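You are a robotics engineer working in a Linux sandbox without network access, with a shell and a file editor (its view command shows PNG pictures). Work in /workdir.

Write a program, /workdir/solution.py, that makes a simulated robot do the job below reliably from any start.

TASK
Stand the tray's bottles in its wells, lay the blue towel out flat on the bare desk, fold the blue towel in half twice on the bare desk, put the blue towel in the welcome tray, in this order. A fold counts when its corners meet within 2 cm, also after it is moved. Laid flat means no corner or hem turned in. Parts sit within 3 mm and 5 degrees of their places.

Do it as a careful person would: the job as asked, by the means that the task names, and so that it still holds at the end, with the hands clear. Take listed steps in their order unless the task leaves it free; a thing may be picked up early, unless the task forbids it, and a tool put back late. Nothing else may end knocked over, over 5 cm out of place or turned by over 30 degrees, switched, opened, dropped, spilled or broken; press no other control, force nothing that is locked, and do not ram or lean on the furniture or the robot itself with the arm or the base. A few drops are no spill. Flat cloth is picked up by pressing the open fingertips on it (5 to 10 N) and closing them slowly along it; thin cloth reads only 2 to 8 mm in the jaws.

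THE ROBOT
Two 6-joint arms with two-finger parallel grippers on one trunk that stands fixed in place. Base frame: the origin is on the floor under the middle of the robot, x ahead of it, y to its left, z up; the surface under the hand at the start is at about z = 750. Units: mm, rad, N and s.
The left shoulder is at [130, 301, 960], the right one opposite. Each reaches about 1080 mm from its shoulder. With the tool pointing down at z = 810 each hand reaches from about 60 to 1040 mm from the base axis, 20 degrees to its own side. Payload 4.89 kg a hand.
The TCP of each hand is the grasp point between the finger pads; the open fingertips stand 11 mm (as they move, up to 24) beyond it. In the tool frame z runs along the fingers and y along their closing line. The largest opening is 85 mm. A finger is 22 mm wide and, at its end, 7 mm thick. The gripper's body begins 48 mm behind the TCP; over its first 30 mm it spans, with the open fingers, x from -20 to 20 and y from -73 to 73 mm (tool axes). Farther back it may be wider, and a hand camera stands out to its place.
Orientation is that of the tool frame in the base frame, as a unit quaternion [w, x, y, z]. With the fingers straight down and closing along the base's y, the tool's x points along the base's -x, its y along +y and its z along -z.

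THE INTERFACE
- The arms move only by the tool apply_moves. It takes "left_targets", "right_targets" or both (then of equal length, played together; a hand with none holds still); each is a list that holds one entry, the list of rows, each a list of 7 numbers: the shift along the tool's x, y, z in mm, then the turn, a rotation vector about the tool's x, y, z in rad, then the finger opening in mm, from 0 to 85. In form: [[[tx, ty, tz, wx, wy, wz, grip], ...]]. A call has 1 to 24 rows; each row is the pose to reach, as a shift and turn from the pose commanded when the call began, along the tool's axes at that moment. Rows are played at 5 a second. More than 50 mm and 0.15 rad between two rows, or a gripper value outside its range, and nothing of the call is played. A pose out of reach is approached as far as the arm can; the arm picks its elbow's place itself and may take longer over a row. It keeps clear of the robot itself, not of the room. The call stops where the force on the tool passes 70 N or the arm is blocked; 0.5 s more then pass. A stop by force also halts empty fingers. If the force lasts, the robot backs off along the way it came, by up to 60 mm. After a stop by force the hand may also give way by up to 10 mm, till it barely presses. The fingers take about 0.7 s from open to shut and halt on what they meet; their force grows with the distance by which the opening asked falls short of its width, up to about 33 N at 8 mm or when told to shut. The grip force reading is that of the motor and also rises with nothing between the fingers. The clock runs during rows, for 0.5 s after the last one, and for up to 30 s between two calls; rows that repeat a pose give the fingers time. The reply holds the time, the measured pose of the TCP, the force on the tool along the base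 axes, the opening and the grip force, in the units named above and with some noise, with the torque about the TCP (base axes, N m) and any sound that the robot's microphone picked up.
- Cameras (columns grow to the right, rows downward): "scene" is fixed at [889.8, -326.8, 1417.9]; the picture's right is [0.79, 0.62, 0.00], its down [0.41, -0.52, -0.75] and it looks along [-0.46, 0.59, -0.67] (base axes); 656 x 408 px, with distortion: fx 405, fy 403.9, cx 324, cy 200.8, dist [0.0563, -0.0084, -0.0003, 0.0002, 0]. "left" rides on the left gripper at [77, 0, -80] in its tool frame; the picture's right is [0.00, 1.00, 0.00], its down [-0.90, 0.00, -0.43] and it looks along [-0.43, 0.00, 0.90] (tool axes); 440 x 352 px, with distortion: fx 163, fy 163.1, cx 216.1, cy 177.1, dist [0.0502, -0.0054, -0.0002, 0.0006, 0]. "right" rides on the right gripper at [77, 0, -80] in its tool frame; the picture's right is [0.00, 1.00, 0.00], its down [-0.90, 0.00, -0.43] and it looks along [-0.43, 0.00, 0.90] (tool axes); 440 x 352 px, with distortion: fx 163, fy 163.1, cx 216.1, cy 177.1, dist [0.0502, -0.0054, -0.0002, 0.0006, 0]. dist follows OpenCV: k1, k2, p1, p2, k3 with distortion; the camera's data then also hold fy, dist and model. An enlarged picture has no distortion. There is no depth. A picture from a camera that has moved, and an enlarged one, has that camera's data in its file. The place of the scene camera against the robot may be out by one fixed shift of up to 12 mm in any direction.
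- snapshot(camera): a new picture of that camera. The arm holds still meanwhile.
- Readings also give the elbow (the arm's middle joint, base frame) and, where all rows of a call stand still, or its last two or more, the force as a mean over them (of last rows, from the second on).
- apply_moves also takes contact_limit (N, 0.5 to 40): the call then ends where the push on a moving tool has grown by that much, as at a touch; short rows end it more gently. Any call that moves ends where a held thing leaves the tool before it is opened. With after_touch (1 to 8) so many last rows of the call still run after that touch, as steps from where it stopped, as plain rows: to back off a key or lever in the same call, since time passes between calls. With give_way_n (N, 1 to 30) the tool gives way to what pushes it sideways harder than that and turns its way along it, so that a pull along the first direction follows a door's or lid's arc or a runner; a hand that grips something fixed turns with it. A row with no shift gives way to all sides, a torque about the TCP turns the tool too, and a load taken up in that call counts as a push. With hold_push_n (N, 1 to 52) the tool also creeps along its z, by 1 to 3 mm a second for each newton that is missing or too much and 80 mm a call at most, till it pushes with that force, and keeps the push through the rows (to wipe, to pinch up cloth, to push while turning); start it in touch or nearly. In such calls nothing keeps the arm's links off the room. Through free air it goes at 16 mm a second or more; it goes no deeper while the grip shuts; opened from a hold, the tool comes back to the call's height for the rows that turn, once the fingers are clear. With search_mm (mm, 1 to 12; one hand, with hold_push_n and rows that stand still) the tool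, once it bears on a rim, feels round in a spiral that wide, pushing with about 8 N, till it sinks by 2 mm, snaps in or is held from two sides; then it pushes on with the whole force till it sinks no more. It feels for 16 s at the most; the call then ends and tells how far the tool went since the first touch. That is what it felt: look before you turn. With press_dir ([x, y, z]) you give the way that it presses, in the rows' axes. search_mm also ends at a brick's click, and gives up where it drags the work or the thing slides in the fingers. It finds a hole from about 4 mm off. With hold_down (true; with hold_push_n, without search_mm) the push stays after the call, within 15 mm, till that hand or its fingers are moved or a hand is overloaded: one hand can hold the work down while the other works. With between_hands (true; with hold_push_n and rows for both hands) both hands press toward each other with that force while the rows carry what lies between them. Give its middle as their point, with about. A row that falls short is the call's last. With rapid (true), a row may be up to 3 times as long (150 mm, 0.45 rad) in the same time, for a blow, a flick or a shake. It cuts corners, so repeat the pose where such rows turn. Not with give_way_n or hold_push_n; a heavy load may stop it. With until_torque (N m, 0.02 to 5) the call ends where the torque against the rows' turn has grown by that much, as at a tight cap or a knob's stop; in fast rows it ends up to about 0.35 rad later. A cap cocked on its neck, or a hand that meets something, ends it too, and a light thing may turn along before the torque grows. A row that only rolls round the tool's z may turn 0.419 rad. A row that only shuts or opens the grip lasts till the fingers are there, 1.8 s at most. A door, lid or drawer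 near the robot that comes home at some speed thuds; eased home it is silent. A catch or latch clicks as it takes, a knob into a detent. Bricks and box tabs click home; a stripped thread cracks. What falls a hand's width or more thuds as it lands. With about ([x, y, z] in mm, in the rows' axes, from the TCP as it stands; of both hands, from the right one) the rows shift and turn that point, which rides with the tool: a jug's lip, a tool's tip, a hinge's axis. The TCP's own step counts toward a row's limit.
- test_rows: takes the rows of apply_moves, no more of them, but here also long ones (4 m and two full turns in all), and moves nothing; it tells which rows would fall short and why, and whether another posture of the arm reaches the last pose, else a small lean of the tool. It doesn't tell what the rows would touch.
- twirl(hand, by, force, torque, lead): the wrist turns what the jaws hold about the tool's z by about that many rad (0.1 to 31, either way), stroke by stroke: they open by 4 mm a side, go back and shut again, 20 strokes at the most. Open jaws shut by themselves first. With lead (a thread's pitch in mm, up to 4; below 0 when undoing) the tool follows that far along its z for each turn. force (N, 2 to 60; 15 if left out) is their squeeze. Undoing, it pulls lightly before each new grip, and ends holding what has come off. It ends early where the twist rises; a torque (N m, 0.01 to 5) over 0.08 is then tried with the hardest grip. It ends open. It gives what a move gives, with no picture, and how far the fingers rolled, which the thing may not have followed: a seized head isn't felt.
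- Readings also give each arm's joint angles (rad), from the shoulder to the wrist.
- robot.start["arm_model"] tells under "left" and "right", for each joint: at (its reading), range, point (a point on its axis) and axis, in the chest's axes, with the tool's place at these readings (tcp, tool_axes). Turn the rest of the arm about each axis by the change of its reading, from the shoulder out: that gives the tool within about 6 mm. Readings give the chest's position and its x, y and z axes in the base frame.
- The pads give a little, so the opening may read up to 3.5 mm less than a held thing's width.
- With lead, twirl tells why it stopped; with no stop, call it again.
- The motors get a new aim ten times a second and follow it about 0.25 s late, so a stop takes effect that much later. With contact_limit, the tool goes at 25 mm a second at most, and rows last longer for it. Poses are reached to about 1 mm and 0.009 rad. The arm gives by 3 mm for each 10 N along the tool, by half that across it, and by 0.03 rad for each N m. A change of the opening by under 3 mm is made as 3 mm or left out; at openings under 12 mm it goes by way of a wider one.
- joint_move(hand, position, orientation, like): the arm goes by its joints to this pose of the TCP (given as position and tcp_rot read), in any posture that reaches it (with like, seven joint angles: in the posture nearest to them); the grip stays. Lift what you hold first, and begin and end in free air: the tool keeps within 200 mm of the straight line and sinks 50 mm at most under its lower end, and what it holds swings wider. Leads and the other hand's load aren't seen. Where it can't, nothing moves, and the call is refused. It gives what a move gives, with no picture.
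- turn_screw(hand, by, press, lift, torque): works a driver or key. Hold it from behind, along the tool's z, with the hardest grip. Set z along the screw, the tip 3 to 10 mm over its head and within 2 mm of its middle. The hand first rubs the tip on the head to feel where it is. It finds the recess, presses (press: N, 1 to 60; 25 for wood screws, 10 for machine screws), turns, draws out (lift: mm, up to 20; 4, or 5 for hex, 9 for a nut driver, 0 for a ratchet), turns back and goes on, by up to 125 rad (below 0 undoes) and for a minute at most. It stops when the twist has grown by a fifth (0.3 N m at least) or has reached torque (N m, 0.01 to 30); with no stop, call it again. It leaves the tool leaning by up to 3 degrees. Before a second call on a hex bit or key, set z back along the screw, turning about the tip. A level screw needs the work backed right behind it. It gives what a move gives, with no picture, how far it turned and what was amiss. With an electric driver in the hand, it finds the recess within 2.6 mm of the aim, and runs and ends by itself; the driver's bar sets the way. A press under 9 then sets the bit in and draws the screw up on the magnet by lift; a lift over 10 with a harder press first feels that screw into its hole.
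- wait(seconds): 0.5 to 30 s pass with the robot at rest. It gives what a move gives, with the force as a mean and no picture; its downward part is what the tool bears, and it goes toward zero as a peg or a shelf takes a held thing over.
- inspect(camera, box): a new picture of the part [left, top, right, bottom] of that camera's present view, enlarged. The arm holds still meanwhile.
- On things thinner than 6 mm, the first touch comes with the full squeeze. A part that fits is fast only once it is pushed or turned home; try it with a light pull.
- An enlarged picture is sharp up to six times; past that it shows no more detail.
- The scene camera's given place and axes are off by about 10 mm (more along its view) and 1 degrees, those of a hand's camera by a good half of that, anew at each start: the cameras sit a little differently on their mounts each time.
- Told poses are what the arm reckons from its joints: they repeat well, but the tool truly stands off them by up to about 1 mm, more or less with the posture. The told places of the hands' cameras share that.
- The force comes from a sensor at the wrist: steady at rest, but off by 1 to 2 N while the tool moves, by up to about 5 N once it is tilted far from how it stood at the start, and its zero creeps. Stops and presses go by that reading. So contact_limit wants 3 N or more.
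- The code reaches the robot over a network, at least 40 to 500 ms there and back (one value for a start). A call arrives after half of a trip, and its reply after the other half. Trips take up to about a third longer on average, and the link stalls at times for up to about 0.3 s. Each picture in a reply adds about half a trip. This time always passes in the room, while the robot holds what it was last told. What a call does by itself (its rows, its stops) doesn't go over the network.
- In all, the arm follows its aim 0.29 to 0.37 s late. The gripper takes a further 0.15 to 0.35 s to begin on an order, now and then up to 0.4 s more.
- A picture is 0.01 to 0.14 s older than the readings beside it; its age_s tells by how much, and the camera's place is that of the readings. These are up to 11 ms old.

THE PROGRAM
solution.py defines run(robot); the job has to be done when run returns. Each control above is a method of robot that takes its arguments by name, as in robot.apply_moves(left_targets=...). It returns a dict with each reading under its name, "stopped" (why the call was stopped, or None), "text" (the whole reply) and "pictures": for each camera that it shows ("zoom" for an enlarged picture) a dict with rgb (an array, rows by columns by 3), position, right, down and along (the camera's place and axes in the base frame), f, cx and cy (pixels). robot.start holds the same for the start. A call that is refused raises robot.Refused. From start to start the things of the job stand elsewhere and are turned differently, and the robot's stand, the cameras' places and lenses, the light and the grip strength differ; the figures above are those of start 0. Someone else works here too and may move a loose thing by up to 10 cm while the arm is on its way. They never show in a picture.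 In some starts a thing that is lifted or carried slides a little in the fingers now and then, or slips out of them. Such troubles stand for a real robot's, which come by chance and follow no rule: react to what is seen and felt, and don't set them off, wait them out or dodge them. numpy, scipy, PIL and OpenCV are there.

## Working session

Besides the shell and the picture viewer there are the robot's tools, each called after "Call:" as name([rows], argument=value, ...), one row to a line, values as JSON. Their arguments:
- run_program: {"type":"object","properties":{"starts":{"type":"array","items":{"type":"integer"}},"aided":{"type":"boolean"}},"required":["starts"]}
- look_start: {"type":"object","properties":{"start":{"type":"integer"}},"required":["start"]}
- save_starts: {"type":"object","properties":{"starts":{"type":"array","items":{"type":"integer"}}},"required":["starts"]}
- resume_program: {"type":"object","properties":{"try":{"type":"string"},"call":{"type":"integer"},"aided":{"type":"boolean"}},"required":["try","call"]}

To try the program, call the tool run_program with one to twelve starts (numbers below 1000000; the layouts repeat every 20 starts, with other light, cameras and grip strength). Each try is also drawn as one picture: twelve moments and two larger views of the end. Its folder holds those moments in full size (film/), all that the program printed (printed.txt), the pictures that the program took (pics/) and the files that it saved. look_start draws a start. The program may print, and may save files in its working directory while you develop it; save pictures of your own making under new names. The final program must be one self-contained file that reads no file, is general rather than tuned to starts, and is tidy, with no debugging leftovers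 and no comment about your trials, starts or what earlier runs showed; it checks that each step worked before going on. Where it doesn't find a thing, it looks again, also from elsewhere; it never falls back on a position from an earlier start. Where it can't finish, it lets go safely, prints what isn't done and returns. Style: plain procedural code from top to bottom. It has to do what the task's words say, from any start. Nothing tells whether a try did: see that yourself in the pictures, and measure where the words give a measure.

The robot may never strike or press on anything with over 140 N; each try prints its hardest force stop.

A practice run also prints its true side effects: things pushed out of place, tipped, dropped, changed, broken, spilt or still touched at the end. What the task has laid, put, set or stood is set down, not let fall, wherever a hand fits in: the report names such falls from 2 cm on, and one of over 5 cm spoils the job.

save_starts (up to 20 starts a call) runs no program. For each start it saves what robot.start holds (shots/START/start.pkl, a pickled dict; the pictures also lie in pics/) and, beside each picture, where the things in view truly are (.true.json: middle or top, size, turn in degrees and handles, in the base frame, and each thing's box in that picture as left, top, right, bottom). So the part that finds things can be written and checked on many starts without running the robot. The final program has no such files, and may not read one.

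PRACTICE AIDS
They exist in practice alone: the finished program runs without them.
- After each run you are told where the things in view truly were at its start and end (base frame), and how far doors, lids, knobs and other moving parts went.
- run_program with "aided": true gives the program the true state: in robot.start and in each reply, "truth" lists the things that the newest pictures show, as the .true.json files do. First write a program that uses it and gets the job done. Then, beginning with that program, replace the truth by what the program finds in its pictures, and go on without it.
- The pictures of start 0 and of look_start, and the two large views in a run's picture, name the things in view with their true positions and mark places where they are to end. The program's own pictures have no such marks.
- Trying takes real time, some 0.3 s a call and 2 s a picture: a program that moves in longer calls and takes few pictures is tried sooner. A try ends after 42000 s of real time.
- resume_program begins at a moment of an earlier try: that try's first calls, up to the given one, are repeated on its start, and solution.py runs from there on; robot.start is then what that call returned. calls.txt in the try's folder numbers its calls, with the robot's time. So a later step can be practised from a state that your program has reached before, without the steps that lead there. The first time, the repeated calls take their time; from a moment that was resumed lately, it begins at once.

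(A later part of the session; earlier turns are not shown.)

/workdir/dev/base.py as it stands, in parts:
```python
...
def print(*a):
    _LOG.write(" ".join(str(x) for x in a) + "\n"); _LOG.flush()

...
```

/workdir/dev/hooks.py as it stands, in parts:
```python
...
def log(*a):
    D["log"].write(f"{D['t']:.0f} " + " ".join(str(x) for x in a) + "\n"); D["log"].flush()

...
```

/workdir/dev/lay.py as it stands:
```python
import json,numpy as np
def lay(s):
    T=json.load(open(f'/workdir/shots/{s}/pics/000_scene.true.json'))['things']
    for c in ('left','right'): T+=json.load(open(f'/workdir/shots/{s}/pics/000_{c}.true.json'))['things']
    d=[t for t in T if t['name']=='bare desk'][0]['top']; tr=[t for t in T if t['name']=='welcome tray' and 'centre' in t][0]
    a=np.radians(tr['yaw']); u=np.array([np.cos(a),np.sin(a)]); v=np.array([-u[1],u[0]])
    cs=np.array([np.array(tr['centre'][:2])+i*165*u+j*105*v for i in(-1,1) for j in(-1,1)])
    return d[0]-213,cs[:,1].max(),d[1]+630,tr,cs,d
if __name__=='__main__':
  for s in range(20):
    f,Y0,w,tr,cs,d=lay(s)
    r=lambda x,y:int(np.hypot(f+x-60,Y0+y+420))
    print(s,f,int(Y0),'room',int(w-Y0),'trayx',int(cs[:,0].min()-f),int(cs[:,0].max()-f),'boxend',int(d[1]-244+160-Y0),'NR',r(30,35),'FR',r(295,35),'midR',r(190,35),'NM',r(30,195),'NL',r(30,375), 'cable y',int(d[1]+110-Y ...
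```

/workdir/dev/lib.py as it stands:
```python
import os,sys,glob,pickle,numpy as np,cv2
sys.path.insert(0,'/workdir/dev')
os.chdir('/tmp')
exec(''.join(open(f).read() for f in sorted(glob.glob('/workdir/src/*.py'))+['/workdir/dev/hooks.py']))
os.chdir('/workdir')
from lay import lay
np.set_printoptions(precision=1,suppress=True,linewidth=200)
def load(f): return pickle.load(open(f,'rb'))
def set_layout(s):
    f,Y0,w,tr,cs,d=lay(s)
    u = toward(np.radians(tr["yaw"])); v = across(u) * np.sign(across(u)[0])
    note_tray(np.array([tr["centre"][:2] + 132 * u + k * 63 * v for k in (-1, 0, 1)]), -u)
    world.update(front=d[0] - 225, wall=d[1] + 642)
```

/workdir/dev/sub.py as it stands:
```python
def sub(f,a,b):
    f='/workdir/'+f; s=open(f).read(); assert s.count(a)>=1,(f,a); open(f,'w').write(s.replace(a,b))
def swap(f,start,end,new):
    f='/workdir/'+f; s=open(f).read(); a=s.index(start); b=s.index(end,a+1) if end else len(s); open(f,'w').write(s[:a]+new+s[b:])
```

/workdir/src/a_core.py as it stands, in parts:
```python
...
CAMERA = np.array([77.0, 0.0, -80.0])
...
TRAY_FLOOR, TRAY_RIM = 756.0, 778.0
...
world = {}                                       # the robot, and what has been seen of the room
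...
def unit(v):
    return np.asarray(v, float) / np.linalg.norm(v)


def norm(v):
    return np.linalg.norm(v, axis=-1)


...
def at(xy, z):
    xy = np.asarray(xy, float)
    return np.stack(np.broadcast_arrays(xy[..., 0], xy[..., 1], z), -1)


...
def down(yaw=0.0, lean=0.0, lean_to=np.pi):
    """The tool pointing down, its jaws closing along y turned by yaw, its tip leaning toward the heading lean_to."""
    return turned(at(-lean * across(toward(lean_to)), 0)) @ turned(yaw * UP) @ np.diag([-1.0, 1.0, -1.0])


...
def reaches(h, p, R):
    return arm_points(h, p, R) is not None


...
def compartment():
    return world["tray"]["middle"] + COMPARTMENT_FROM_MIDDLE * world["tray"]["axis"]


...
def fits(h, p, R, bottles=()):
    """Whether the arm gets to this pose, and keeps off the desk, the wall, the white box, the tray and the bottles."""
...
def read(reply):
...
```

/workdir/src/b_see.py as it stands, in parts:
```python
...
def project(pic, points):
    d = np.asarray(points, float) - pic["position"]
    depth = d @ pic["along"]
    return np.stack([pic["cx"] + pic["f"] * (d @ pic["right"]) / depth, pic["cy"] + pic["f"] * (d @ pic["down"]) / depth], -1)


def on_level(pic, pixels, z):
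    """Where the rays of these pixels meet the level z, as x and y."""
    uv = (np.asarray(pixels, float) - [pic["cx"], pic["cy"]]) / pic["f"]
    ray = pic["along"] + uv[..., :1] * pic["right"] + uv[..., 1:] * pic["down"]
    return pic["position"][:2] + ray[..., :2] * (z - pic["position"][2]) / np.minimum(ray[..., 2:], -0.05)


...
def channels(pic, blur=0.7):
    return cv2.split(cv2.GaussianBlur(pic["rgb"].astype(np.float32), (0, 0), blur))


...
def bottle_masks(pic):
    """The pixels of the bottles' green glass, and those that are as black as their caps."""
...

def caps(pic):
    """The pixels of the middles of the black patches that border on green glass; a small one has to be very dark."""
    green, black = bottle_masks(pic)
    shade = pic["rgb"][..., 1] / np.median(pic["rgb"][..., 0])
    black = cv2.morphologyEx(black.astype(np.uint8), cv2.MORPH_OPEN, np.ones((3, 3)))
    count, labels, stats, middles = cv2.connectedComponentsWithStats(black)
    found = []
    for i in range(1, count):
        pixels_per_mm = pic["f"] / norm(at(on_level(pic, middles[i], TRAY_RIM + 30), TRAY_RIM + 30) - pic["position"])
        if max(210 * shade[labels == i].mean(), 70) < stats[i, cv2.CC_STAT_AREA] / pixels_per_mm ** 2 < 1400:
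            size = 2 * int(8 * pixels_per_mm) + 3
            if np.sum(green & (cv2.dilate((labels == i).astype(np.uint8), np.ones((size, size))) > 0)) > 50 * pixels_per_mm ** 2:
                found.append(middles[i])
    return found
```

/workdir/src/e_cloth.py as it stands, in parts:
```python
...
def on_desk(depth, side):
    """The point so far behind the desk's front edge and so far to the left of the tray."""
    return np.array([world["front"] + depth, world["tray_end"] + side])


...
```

```bash
cd /workdir && cat > dev/capstat.py <<'E'
exec(open('/workdir/dev/lib.py').read())
rows=[]
for f in sorted(glob.glob('runs/*/*_[rl].pkl')):
    try: pic,tr,hd,w=load(f)
    except Exception: continue
    if not tr: continue
    B=[t for t in tr if t['name']=='mouthwash bottle']
    if not B or any(t['tilt']>5 or abs(t['centre'][2]-798)>3 for t in B): continue
    tp=project(pic,[at(t['centre'][:2],831) for t in B])
    green, black = bottle_masks(pic)
    r,g,b=channels(pic)
    shade = pic["rgb"][..., 1] / np.median(pic["rgb"][..., 0])
    black = cv2.morphologyEx(black.astype(np.uint8), cv2.MORPH_OPEN, np.ones((3, 3)))
    count, labels, stats, middles = cv2.connectedComponentsWithStats(black)
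    for i in range(1, count):
        ppm = pic["f"] / norm(at(on_level(pic, middles[i], TRAY_RIM + 30), TRAY_RIM + 30) - pic["position"])
        a=stats[i, cv2.CC_STAT_AREA] / ppm ** 2
        if 50<a<1400:
            size = 2 * int(8 * ppm) + 3
            ng=green & (cv2.dilate((labels == i).astype(np.uint8), np.ones((size, size))) > 0)
            if ng.sum() > 50 * ppm ** 2:
                err=norm(tp-middles[i]).min()/ppm
                rows.append((f,err,a,shade[labels==i].mean(),np.median(g[labels==i])/np.percentile(g[ng],80),ppm,*middles[i]))
pickle.dump(rows,open('/tmp/caps.pkl','wb'))
E
python3 dev/capstat.py; cat > /tmp/v2.py <<'E'
import pickle,numpy as np,cv2
rows=pickle.load(open('/tmp/caps.pkl','rb'))
A=np.array([r[1:] for r in rows])
im=np.full((600,1500,3),255,np.uint8)
for e,a,s,q,ppm,u,v in A:
    c=(0,160,0) if e<5 else (255,0,0) if e<10 else (0,0,255)
    cv2.circle(im,(int(a/2),600-int(s*500)),2,c,-1)
    cv2.circle(im,(750+int(a/2),600-int(q*400)),2,c,-1)
for k in range(0,1500,100): cv2.putText(im,str(k),(k//2,595),0,.35,(0,0,0))
for k in range(0,12): cv2.putText(im,str(k/10),(0,600-k*50),0,.35,(0,0,0)); cv2.putText(im,str(k/10),(750,600-k*40),0,.35,(0,0,0))
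cv2.imwrite('/workdir/view/a.png',im); print(len(A),(A[:,0]<5).sum(),(A[:,0]>10).sum())
E
python3 /tmp/v2.py
```

```text
2164 1292 487
```

View /workdir/view/a.png

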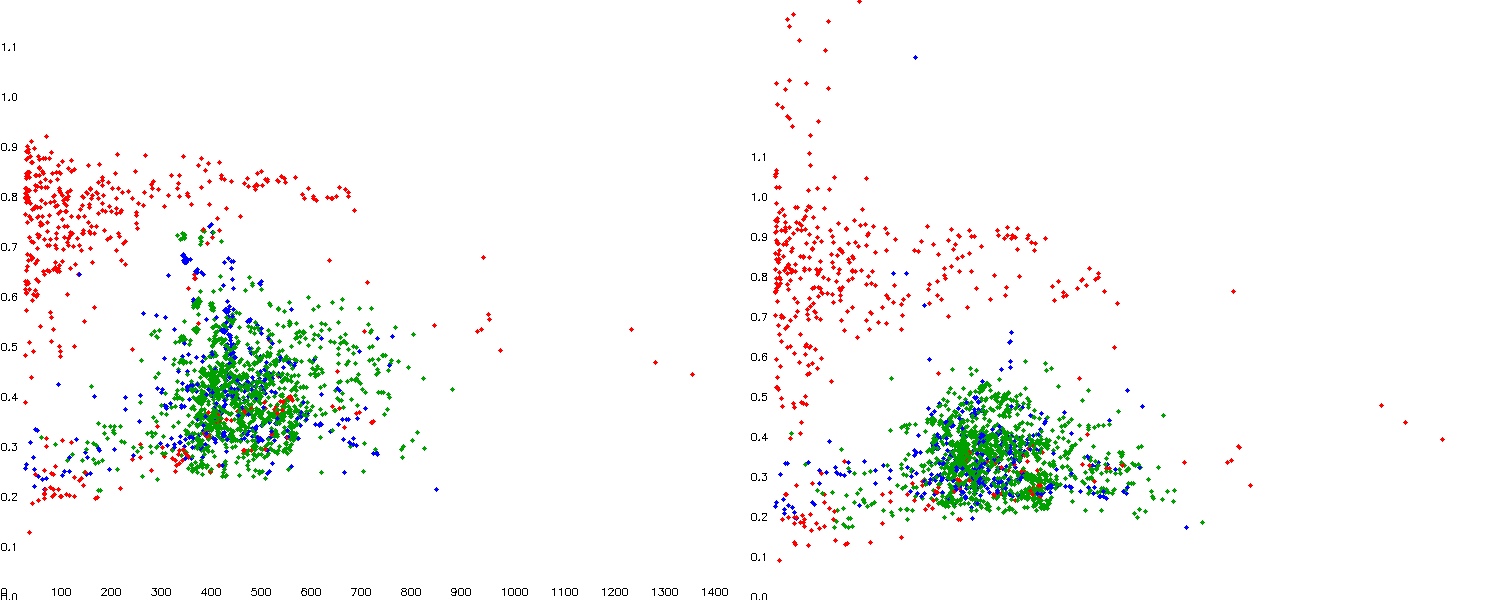

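```bash
cd /workdir && cat > /tmp/v3.py <<'E'
import pickle,numpy as np,cv2
rows=pickle.load(open('/tmp/caps.pkl','rb'))
bad=[r for r in rows if r[1]>7 and r[4]<0.63 and r[2]>max(70,350*r[4]) and int(r[0].split('/')[-1][:3])>26]
print(len(bad))
bad.sort(key=lambda r:-r[1])
T=[]
for f,e,a,s,q,ppm,u,v in bad[:84]:
    pic=pickle.load(open(f,'rb'))[0]
    k=150/(110*ppm)
    t=cv2.warpAffine(pic['rgb'],np.array([[k,0,75-k*u],[0,k,75-k*v]]),(150,150))
    t=np.clip(t*1.4,0,255).astype(np.uint8)
    cv2.circle(t,(75,75),2,(255,255,0),-1)
    cv2.putText(t,f[5:].replace('start','')[:-4],(0,10),0,.4,(255,255,255)); cv2.putText(t,f"e{e:.0f} a{a:.0f} q{q:.2f}",(0,145),0,.4,(255,255,255))
    T.append(t)
while len(T)%12: T.append(T[0]*0)
cv2.imwrite('view/a.png',np.vstack([np.hstack(T[i:i+12]) for i in range(0,len(T),12)])[...,::-1])
E
python3 /tmp/v3.py
```

```text
91
```

View /workdir/view/a.png

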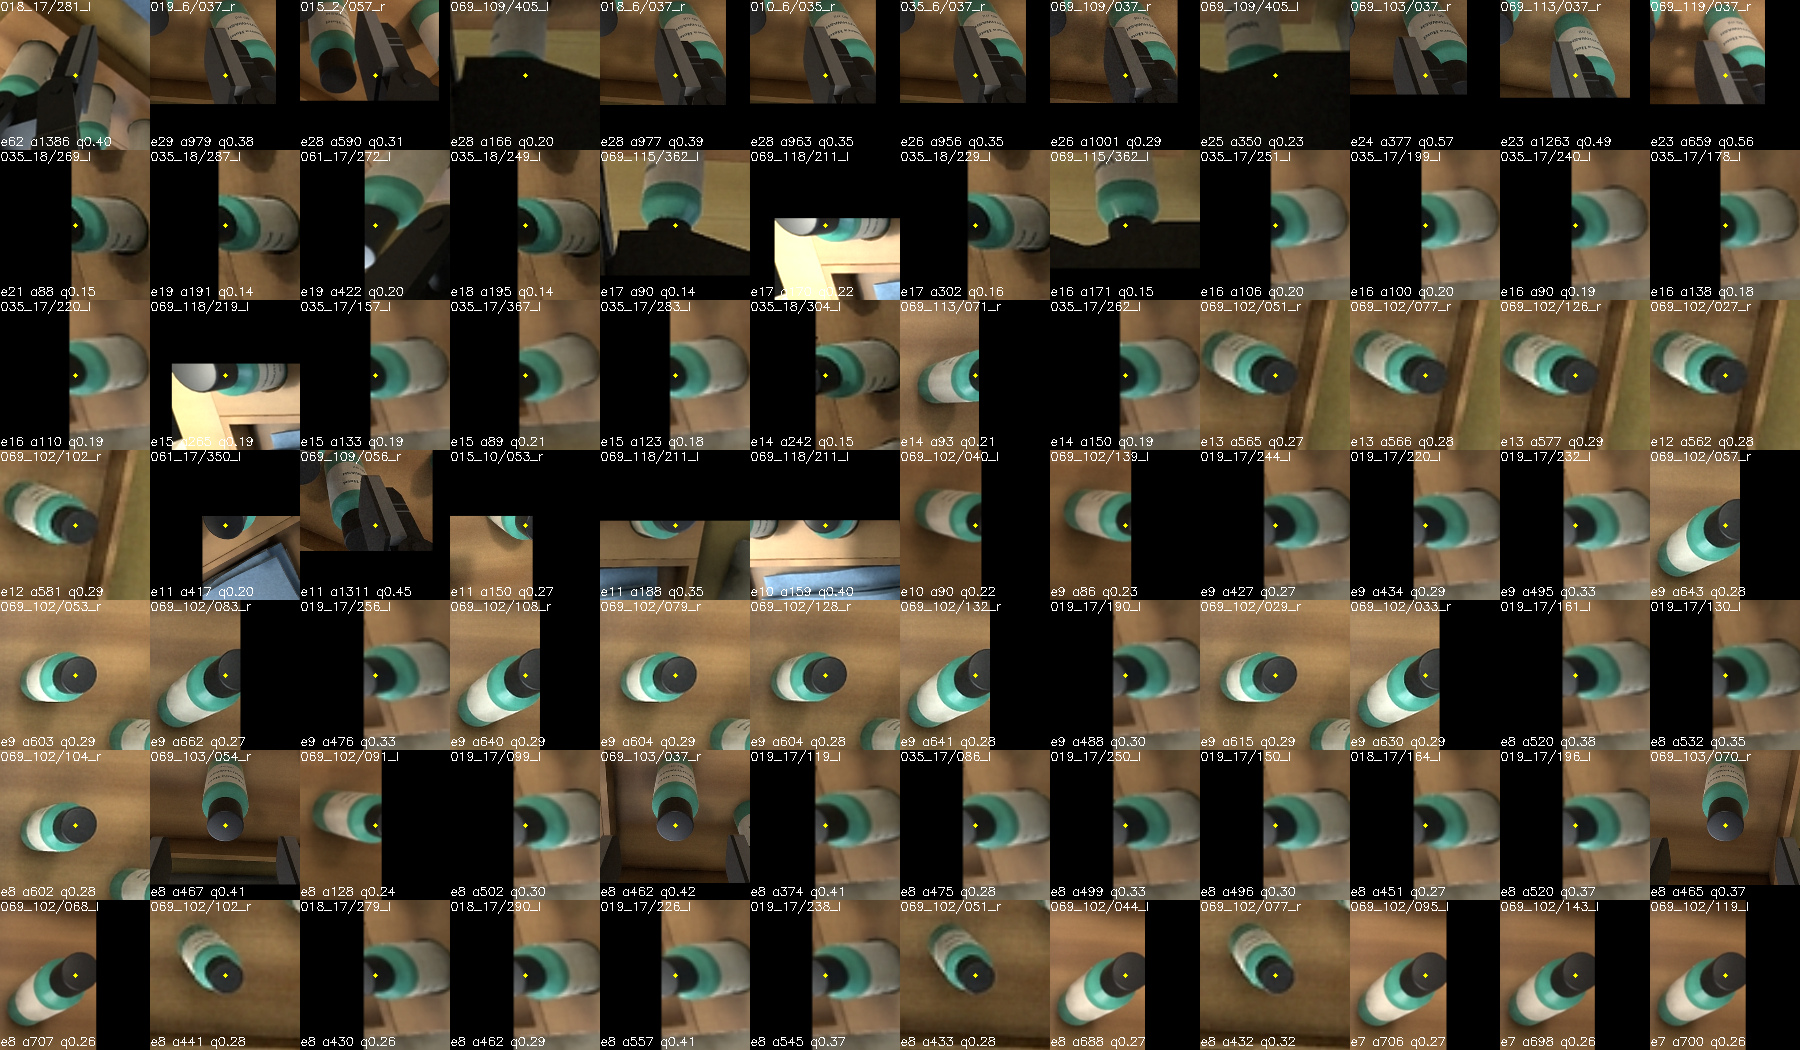

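```bash
cd /workdir && cat dev/sub.py dev/mp.py dev/sv.py; cp -r src dev/src_069; cat > /tmp/e.py <<'E'
exec(open('/workdir/dev/sub.py').read())
swap('b_see.py','caps','''def caps(pic):
    """The pixels of the middles of the black patches that border on green glass and are much darker than it."""
    green, black = bottle_masks(pic)
    shade = channels(pic)[1]
    black = cv2.morphologyEx(black.astype(np.uint8), cv2.MORPH_OPEN, np.ones((3, 3)))
    count, labels, stats, middles = cv2.connectedComponentsWithStats(black)
    found = []
    for i in range(1, count):
        pixels_per_mm = pic["f"] / norm(at(on_level(pic, middles[i], TRAY_RIM + 30), TRAY_RIM + 30) - pic["position"])
        size, reach = stats[i, cv2.CC_STAT_AREA] / pixels_per_mm ** 2, 2 * int(8 * pixels_per_mm) + 3
        if 70 < size < 1400:
            glass = shade[green & (cv2.dilate((labels == i).astype(np.uint8), np.ones((reach, reach))) > 0)]
            if len(glass) > 50 * pixels_per_mm ** 2 and np.median(shade[labels == i]) < min(size / 350, 0.63) * np.percentile(glass, 80):
                found.append(middles[i])
    return found
''')
E
python3 /tmp/e.py; grep -n "survey\|spread\|draw out" runs/069_start113/log.txt | sed -n 12,40p | cut -c1-140; ls runs/069_start113/*_l.pkl | xargs -n1 basename | tr '\n' ' '
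```

```text
def sub(f,a,b):
    f='/workdir/'+f; s=open(f).read(); assert s.count(a)>=1,(f,a); open(f,'w').write(s.replace(a,b))
def swap(f,start,end,new):
    f='/workdir/'+f; s=open(f).read(); a=s.index(start); b=s.index(end,a+1) if end else len(s); open(f,'w').write(s[:a]+new+s[b:])
import sys,pickle,cv2,glob
sys.path.insert(0,'/workdir/dev')
from montage import montage
out,cols,scale=sys.argv[1],int(sys.argv[2]),float(sys.argv[3])
ims=[];lab=[]
for f in sys.argv[4:]:
    if f.endswith('.pkl'):
        pic=pickle.load(open(f,'rb'))[0]; im=pic['rgb'][...,::-1].copy()
        if pic['down'][2]>0.3: im=im[::-1,::-1].copy()
    else: im=cv2.imread(f)
    ims.append(im); lab.append(f.split('start')[-1].replace('pics/','')[:-4])
montage(ims,cols,out,scale,lab)
# top-down rectified views of survey pictures with outline, tips and true corners
import sys
exec(open('/workdir/dev/lib.py').read())
def rect(f,res=1.6):
    pic,tr,hd,w=load(f); world.update(w)
    X,Y=np.meshgrid(np.arange(440,-60,-res),np.arange(540,-110,-res),indexing='ij')
    G=at(np.stack([X+w['front'],Y+w['tray_end']],-1),DESK+6)
    uv=project(pic,G).astype(np.float32)
    im=cv2.remap(pic['rgb'],uv[...,0],uv[...,1],cv2.INTER_LINEAR)[...,::-1].copy()
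    im=np.clip(im.astype(float)*1.5,0,255).astype(np.uint8)
    px=lambda p:(int((540-(p[1]-w['tray_end']))/res),int((440-(p[0]-w['front']))/res))
    o=towel_outline(pic,DESK+4)
    if o is not None:
        for t in tips(o): cv2.circle(im,px(t['point']),4,(0,255,0) if t['square'] else (0,160,255),1)
    for t in tr or []:
        if 'own_corners' in t:
            for i,c in enumerate(t['own_corners']): cv2.putText(im,str(i),px(on_level(pic,project(pic,np.array(c)),DESK+6)),0,0.45,(0,0,255),1)
    cv2.putText(im,f.split('/')[-2].replace('start','')+'/'+f.split('/')[-1][:3],(2,12),0,0.45,(0,255,255),1)
    return im
if __name__=='__main__':
    out,cols=sys.argv[1],int(sys.argv[2]); ims=[rect(f) for f in sys.argv[3:]]
    while len(ims)%cols: ims.append(ims[0]*0)
    cv2.imwrite(out,np.vstack([np.hstack(ims[i:i+cols]) for i in range(0,len(ims),cols)]))
176:851 survey 33 open 0.27 top 791 [[190,-29,759],[190,-32,779],[195,-29,770],[193,-18,764]] SPREAD 21
178:851 spread False 90 [[176,-207],[65,-35]] stalls 0
185:902 survey 22 open 0.19 top 795 [[204,195,753],[283,174,752],[251,188,753],[222,206,753]] PAIRS 35
187:902 spread False -161 [[288,45],[296,246]] stalls 1
193:954 survey 21 open 0.18 top 796 [[215,196,754],[282,183,753],[249,192,753],[230,206,753]] SPREAD 68
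195:954 spread False -169 [[301,59],[298,259]] stalls 2
198:972 survey 21 open 0.18 top 796 [[215,196,754],[282,183,753],[249,192,753],[230,206,753]] SPREAD 68
200:972 spread False -170 [[302,59],[297,259]] stalls 0
210:1032 survey 22 open 0.19 top 795 [[220,200,756],[285,182,752],[254,188,752],[232,204,753]] SPREAD 68
212:1032 spread False -169 [[299,62],[303,262]] stalls 0
219:1086 survey 22 open 0.19 top 796 [[218,196,755],[278,175,752],[251,182,752],[232,197,753]] SPREAD 64
221:1086 spread False -171 [[296,59],[305,259]] stalls 1
228:1140 survey 22 open 0.19 top 795 [[213,190,754],[276,168,752],[250,177,752],[229,190,753]] SPREAD 67
230:1140 spread False -168 [[295,55],[298,255]] stalls 2
237:1190 survey 22 open 0.18 top 795 [[209,179,753],[276,157,752],[252,167,753],[227,176,753]] SPREAD 71
239:1190 spread False -180 [[303,46],[301,245]] stalls 3
245:1244 survey 22 open 0.19 top 795 [[212,200,753],[280,171,752],[256,180,753],[228,190,753]] SPREAD 74
247:1244 draw out
251:1281 survey 46 open 0.4 top 785 [[172,43,772],[167,371,753],[126,375,753],[160,63,756]] PAIRS 41
253:1281 spread False 453 [[147,436],[147,227]] stalls 0
259:1344 survey 67 open 0.54 top 793 [[129,11,756],[221,253,753],[203,306,755],[44,13,753]]
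261:1344 spread False 848 [[216,281],[69,16]] stalls 0
268:1405 survey 117 open 0.99 top 762 [[36,16,753],[40,414,756],[337,409,753],[332,20,762]]
271:1407 survey 117 open 0.99 top 762 [[36,16,753],[40,414,756],[337,409,753],[332,20,762]]
281:1453 survey 58 open 0.5 top 782 [[200,25,757],[198,423,753],[208,425,755],[207,28,768]] PAIRS 13
288:1475 survey 29 open 0.26 top 801 [[203,416,770],[199,424,753],[209,426,756],[208,426,763]] SPREAD 19
296:1495 survey 29 open 0.26 top 801 [[203,415,770],[199,423,753],[209,425,756],[208,425,763]] SPREAD 19
305:1535 survey 31 open 0.27 top 791 [[195,-63,775],[183,-32,759],[193,-32,762],[194,-48,770]] SPREAD 37
331:1603 survey 30 open 0.27 top 790 [[186,-35,776],[183,-32,759],[190,-24,764],[190,-35,770]] SPREAD 18
016_l.pkl 018_l.pkl 020_l.pkl 022_l.pkl 024_l.pkl 030_l.pkl 061_l.pkl 096_l.pkl 131_l.pkl 239_l.pkl 241_l.pkl 260_l.pkl 262_l.pkl 279_l.pkl 281_l.pkl 283_l.pkl 298_l.pkl 300_l.pkl 308_l.pkl 310_l.pkl 312_l.pkl 320_l.pkl 326_l.pkl 328_l.pkl 344_l.pkl 346_l.pkl 348_l.pkl 354_l.pkl 356_l.pkl 362_l.pkl 364_l.pkl 370_l.pkl 372_l.pkl 378_l.pkl 380_l.pkl 386_l.pkl 388_l.pkl 394_l.pkl 396_l.pkl 402_l.pkl 404_l.pkl 410_l.pkl 412_l.pkl 418_l.pkl 420_l.pkl 426_l.pkl 428_l.pkl 434_l.pkl 436_l.pkl 442_l.pkl 444_l.pkl 450_l.pkl 452_l.pkl 460_l.pkl 462_l.pkl 464_l.pkl 483_l.pkl 485_l.pkl 503_l.pkl 509_l.pkl 512_l.pkl 533_l.pkl 536_l.pkl 554_l.pkl 556_l.pkl 575_l.pkl 577_l.pkl 595_l.pkl 597_l.pkl 615_l.pkl 617_l.pkl 629_l.pkl 631_l.pkl 649_l.pkl 652_l.pkl 670_l.pkl 672_l.pkl 675_l.pkl 692_l.pkl 694_l.pkl 702_l.pkl 704_l.pkl 710_l.pkl 712_l.pkl 728_l.pkl 730_l.pkl 732_l.pkl 738_l.pkl 740_l.pkl 746_l.pkl 748_l.pkl 754_l.pkl 756_l.pkl 762_l.pkl 764_l.pkl 770_l.pkl 772_l.pkl Traceback (most recent call last):
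  File "/tmp/e.py", line 2, in <module>
    swap('b_see.py','caps','''def caps(pic):
    ~~~~^^^^^^^^^^^^^^^^^^^^^^^^^^^^^^^^^^^^
        """The pixels of the middles of the black patches that border on green glass and are much darker than it."""
        ^^^^^^^^^^^^^^^^^^^^^^^^^^^^^^^^^^^^^^^^^^^^^^^^^^^^^^^^^^^^^^^^^^^^^^^^^^^^^^^^^^^^^^^^^^^^^^^^^^^^^^^^^^^^
    ...<12 lines>...
        return found
        ^^^^^^^^^^^^
    ''')
    ^^^^
TypeError: swap() missing 1 required positional argument: 'new'
```

```bash
cd /workdir && cat >> dev/sub.py <<'E'
def redef(f,new):
    import re
    name=re.match(r'def (\w+)\(',new).group(1)
    f='/workdir/src/'+f; s=open(f).read(); a=s.index('def '+name+'(')
    m=re.search(r'\n\n\n',s[a:]); b=a+m.start()+1 if m else len(s)
    open(f,'w').write(s[:a]+new+s[b:])
E
sed -i "s/swap('b_see.py','caps',/redef('b_see.py',/" /tmp/e.py; python3 /tmp/e.py; tail -20 src/b_see.py; R=runs/069_start113; python3 dev/sv.py view/a.png 4 $R/{462,483,503,533,615,629,649,670}_l.pkl
```

```text
    bright = np.median(r)
    black = ~green & (r - b < 0.1 * (r + b) + 2) & (b - r < 0.14 * (r + b) + 3) & (r < bright)
    return green, black


def caps(pic):
    """The pixels of the middles of the black patches that border on green glass and are much darker than it."""
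    green, black = bottle_masks(pic)
    shade = channels(pic)[1]
    black = cv2.morphologyEx(black.astype(np.uint8), cv2.MORPH_OPEN, np.ones((3, 3)))
    count, labels, stats, middles = cv2.connectedComponentsWithStats(black)
    found = []
    for i in range(1, count):
        pixels_per_mm = pic["f"] / norm(at(on_level(pic, middles[i], TRAY_RIM + 30), TRAY_RIM + 30) - pic["position"])
        size, reach = stats[i, cv2.CC_STAT_AREA] / pixels_per_mm ** 2, 2 * int(8 * pixels_per_mm) + 3
        if 70 < size < 1400:
            glass = shade[green & (cv2.dilate((labels == i).astype(np.uint8), np.ones((reach, reach))) > 0)]
            if len(glass) > 50 * pixels_per_mm ** 2 and np.median(shade[labels == i]) < min(size / 350, 0.63) * np.percentile(glass, 80):
                found.append(middles[i])
    return found
```

View /workdir/view/a.png

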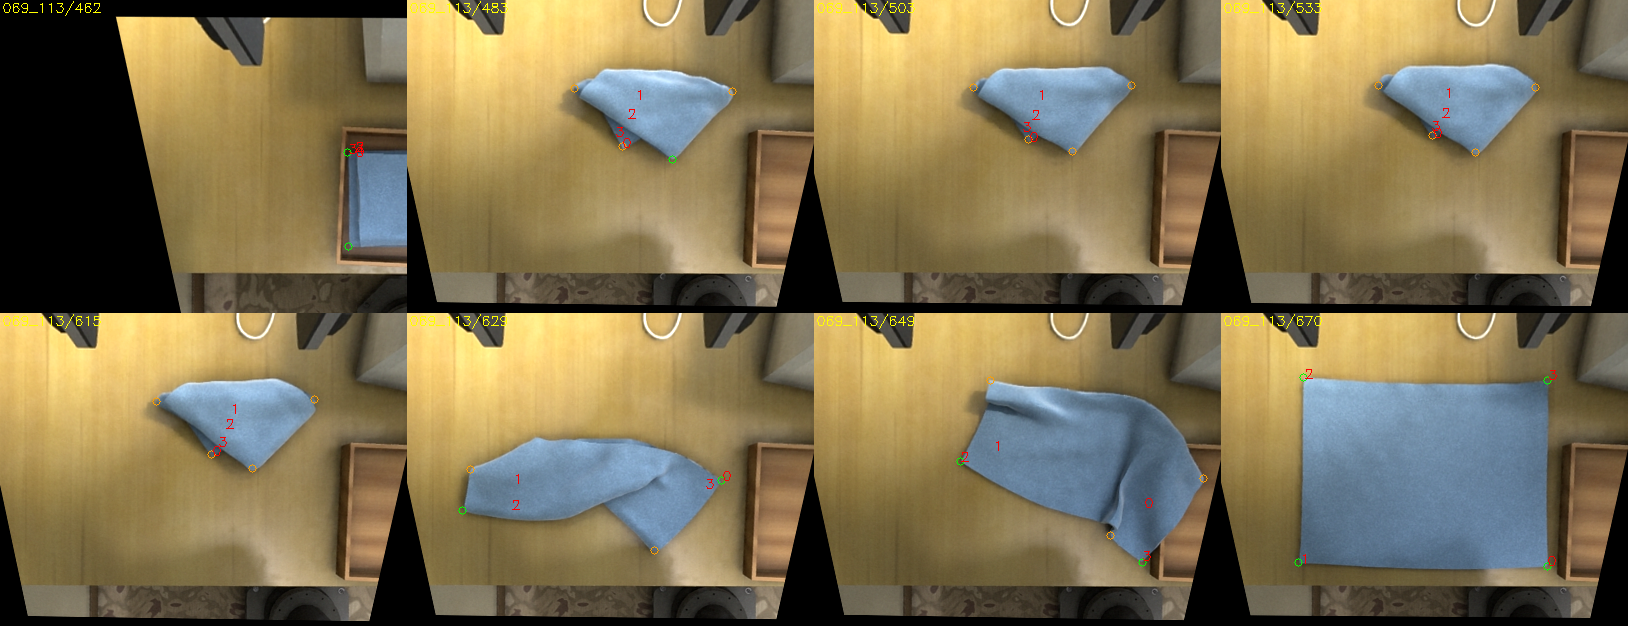

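```bash
cd /workdir && python3 - <<'E'
import glob,re
rows=[]
for f in sorted(glob.glob('runs/0[3-6]*/log.txt')):
    L=[l.split() for l in open(f) if ' survey ' in l or ' spread ' in l or ' draw out' in l or ' drag ' in l]
    for i,l in enumerate(L):
        if l[1]=='spread' and i+1<len(L) and L[i+1][1]=='survey' and L[i-1][1]=='survey':
            rows.append((int(l[3]),L[i-1][2],L[i+1][2],i>1 and L[i-2][1]=='drag',f[5:-8],l[4]))
        if l[1]=='draw' and i+1<len(L): rows.append((-999,L[i-1][2],L[i+1][2],0,f[5:-8],''))
for r in sorted(rows):
    if r[0]<200: print(r)
E
```

```text
(-999, '22', '46', 0, '069_start113', '')
(-999, '26', '26', 0, '061_start1', '')
(-999, '26', '26', 0, '061_start1', '')
(-999, '26', '26', 0, '061_start1', '')
(-999, '26', '26', 0, '061_start1', '')
(-999, '26', '26', 0, '061_start1', '')
(-999, '26', '26', 0, '061_start1', '')
(-999, '26', '26', 0, '061_start1', '')
(-999, '26', '26', 0, '061_start1', '')
(-999, '26', '26', 0, '061_start1', '')
(-999, '26', '26', 0, '061_start1', '')
(-999, '26', '26', 0, '061_start1', '')
(-999, '26', '26', 0, '061_start1', '')
(-999, '26', '26', 0, '061_start1', '')
(-999, '26', '26', 0, '061_start1', '')
(-999, '26', '26', 0, '061_start1', '')
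(-999, '26', '26', 0, '061_start1', '')
(-999, '26', '26', 0, '061_start1', '')
(-999, '26', '26', 0, '061_start1', '')
(-999, '26', '26', 0, '061_start1', '')
(-999, '26', '26', 0, '061_start1', '')
(-999, '26', '26', 0, '061_start1', '')
(-999, '26', '26', 0, '061_start1', '')
(-999, '26', '26', 0, '061_start1', '')
(-999, '26', '26', 0, '061_start1', '')
(-999, '26', '26', 0, '061_start1', '')
(-999, '26', '26', 0, '061_start1', '')
(-999, '26', '26', 0, '061_start1', '')
(-999, '26', '26', 0, '061_start1', '')
(-999, '26', '26', 0, '061_start1', '')
(-999, '26', '26', 0, '061_start1', '')
(-999, '26', '26', 0, '061_start1', '')
(-999, '26', '26', 0, '061_start1', '')
(-999, '26', '26', 0, '061_start1', '')
(-999, '26', '26', 0, '061_start1', '')
(-999, '55', '43', 0, '069_start109', '')
(-180, '22', '22', False, '069_start113', '[[303,46],[301,245]]')
(-171, '22', '22', False, '069_start113', '[[296,59],[305,259]]')
(-170, '21', '22', False, '069_start113', '[[302,59],[297,259]]')
(-169, '21', '21', False, '069_start113', '[[301,59],[298,259]]')
(-169, '22', '22', False, '069_start113', '[[299,62],[303,262]]')
(-168, '22', '22', False, '069_start113', '[[295,55],[298,255]]')
(-161, '22', '21', False, '069_start113', '[[288,45],[296,246]]')
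(-7, '57', '64', True, '069_start119', '[[259,46],[274,363]]')
(27, '36', '108', False, '069_start113', '[[218,119],[133,316]]')
(34, '33', '70', False, '035_start0', '[[199,116],[123,300]]')
(35, '33', '105', False, '061_start0', '[[198,117],[122,301]]')
(46, '37', '68', False, '069_start115', '[[215,49],[128,258]]')
(59, '33', '66', False, '035_start18', '[[196,124],[101,308]]')
(59, '34', '115', False, '069_start118', '[[199,79],[104,267]]')
(60, '31', '68', True, '069_start109', '[[197,259],[129,42]]')
(60, '33', '57', False, '069_start119', '[[198,117],[102,303]]')
(69, '38', 'None', False, '061_start1', '[[204,81],[225,390]]')
(74, '53', '81', True, '069_start115', '[[193,276],[126,42]]')
(75, '35', '113', False, '061_start10', '[[193,31],[98,228]]')
(79, '34', '60', False, '061_start17', '[[181,-5],[92,185]]')
(80, '34', '63', False, '035_start17', '[[180,37],[92,228]]')
(90, '33', '22', False, '069_start113', '[[176,-207],[65,-35]]')
(93, '36', '69', False, '069_start109', '[[191,100],[74,286]]')
(107, '36', '28', False, '069_start109', '[[76,51],[148,239]]')
(108, '32', '100', False, '035_start11', '[[158,130],[66,312]]')
(109, '37', '117', False, '069_start103', '[[175,96],[71,292]]')
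(111, '56', '63', True, '061_start17', '[[86,212],[135,5]]')
(112, '37', '36', False, '061_start1', '[[173,-33],[83,180]]')
(113, '37', '114', False, '069_start101', '[[173,-34],[84,180]]')
(117, '44', '110', True, '035_start6', '[[138,285],[129,43]]')
(122, '29', '38', True, '061_start1', '[[116,80],[96,289]]')
(137, '50', '55', True, '069_start109', '[[111,298],[140,44]]')
(158, '56', '70', True, '061_start17', '[[98,86],[120,333]]')
(161, '72', '114', True, '061_start17', '[[66,137],[292,414]]')
(162, '71', '93', True, '035_start17', '[[79,310],[167,47]]')
(176, '43', '98', True, '069_start115', '[[106,75],[114,353]]')
(194, '43', '116', False, '069_start109', '[[116,139],[157,460]]')
```

```bash
cd /workdir && cat > /tmp/t.py <<'E'
exec(open('/workdir/dev/lib.py').read())
def pose(target,distance,yaw,lean):
    R = down(yaw, lean, yaw + np.pi)
    return target - R @ (CAMERA + distance * unit([-0.26, 0, 0.966])),R
for s in range(20):
    set_layout(s)
    out=[]
    for tgt in [at(on_desk(X,Y),770) for X in (175,205) for Y in (385,415)]+[at(compartment()+[X,Y],776) for X in (45,75) for Y in (70,100)]:
        out.append(''.join('x' if fits('left',*pose(tgt,190,y,-0.28)) else 'r' if reaches('left',*pose(tgt,190,y,-0.28)) else '.' for y in (-2,-1.9,-1.8,-1.7,-1.6,-1.5)))
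    print(s,round(world['front']),round(world['tray_end']),round(world['wall']-world['tray_end']),*out)
E
python3 /tmp/t.py
```

```text
0 440 275 661 xxxxxx xxxxxx xxxxxx xxxxxx xxxxxx xxxxxx xxxxxx xxxxxx
1 340 382 554 .xxxxx ..xxxx .xxxxx .xxxxx xxxxxx xxxxxx xxxxxx xxxxxx
2 490 273 663 xxxxxx xxxxxx xxxxxx xxxxxx xxxxxx xxxxxx xxxxxx xxxxxx
3 490 174 662 xxxxxx xxxxxx xxxxxx xxxxxx xxxxxx xxxxxx rrrrrr rrxxxx
4 440 220 666 xxxxxx xxxxxx xxxxxx xxxxxx xxxxxx xxxxxx xxxxxx xxxxxx
5 440 271 665 xxxxxx xxxxxx xxxxxx xxxxxx xxxxxx xxxxxx xxxxxx xxxxxx
6 490 323 663 xxxxxx xxxxxx xxxxxx xxxxxx xxxxxx xxxxxx xxxxxx xxxxxx
7 440 322 664 xxxxxx xxxxxx xxxxxx xxxxxx xxxxxx xxxxxx xxxxxx xxxxxx
8 440 171 665 xxxxxx xxxxxx xxxxxx xxxxxx xxxxxx xxxxxx xxxxxx xxxxxx
9 490 278 658 xxxxxx xxxxxx xxxxxx xxxxxx xxxxxx xxxxxx xxxxxx xxxxxx
10 490 209 577 xxxxxx rrrrrr xxxxxx rrrrrr xxxxxx xxxxxx xxxxxx xxxxxx
11 340 104 682 xxxxxx xxxxxx xxxxxx xxxxxx xxxxxx xxxxxx rrrrrr rrrrrr
12 440 271 665 xxxxxx xxxxxx xxxxxx xxxxxx xxxxxx xxxxxx xxxxxx xxxxxx
13 390 205 681 xxxxxx xxxxxx xxxxxx xxxxxx xxxxxx xxxxxx xxxxxx xxxxxx
14 440 219 667 xxxxxx xxxxxx xxxxxx xxxxxx xxxxxx xxxxxx rrrrrr rrrxxx
15 390 240 596 xxxxxx xxxxxx xxxxxx xxxxxx xxxxxx xxxxxx xxxxxx xxxxxx
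16 490 173 663 xxxxxx xxxxxx xxxxxx xxxxxx xxxxxx xxxxxx xxxxxx xxxxxx
17 440 373 563 xxxxxx xxxxxx xxxxxx xrrrxx xxxxxx xxxxxx xxxxxx xxxxxx
18 390 207 629 xxxxxx xxxxxx xxxxxx xxxxxx xxxxxx xxxxxx rrrrrr rrrrrr
19 390 322 664 xxxxxx xxxxxx xxxxxx xxxxxx xxxxxx xxxxxx xxxxxx xxxxxx
```

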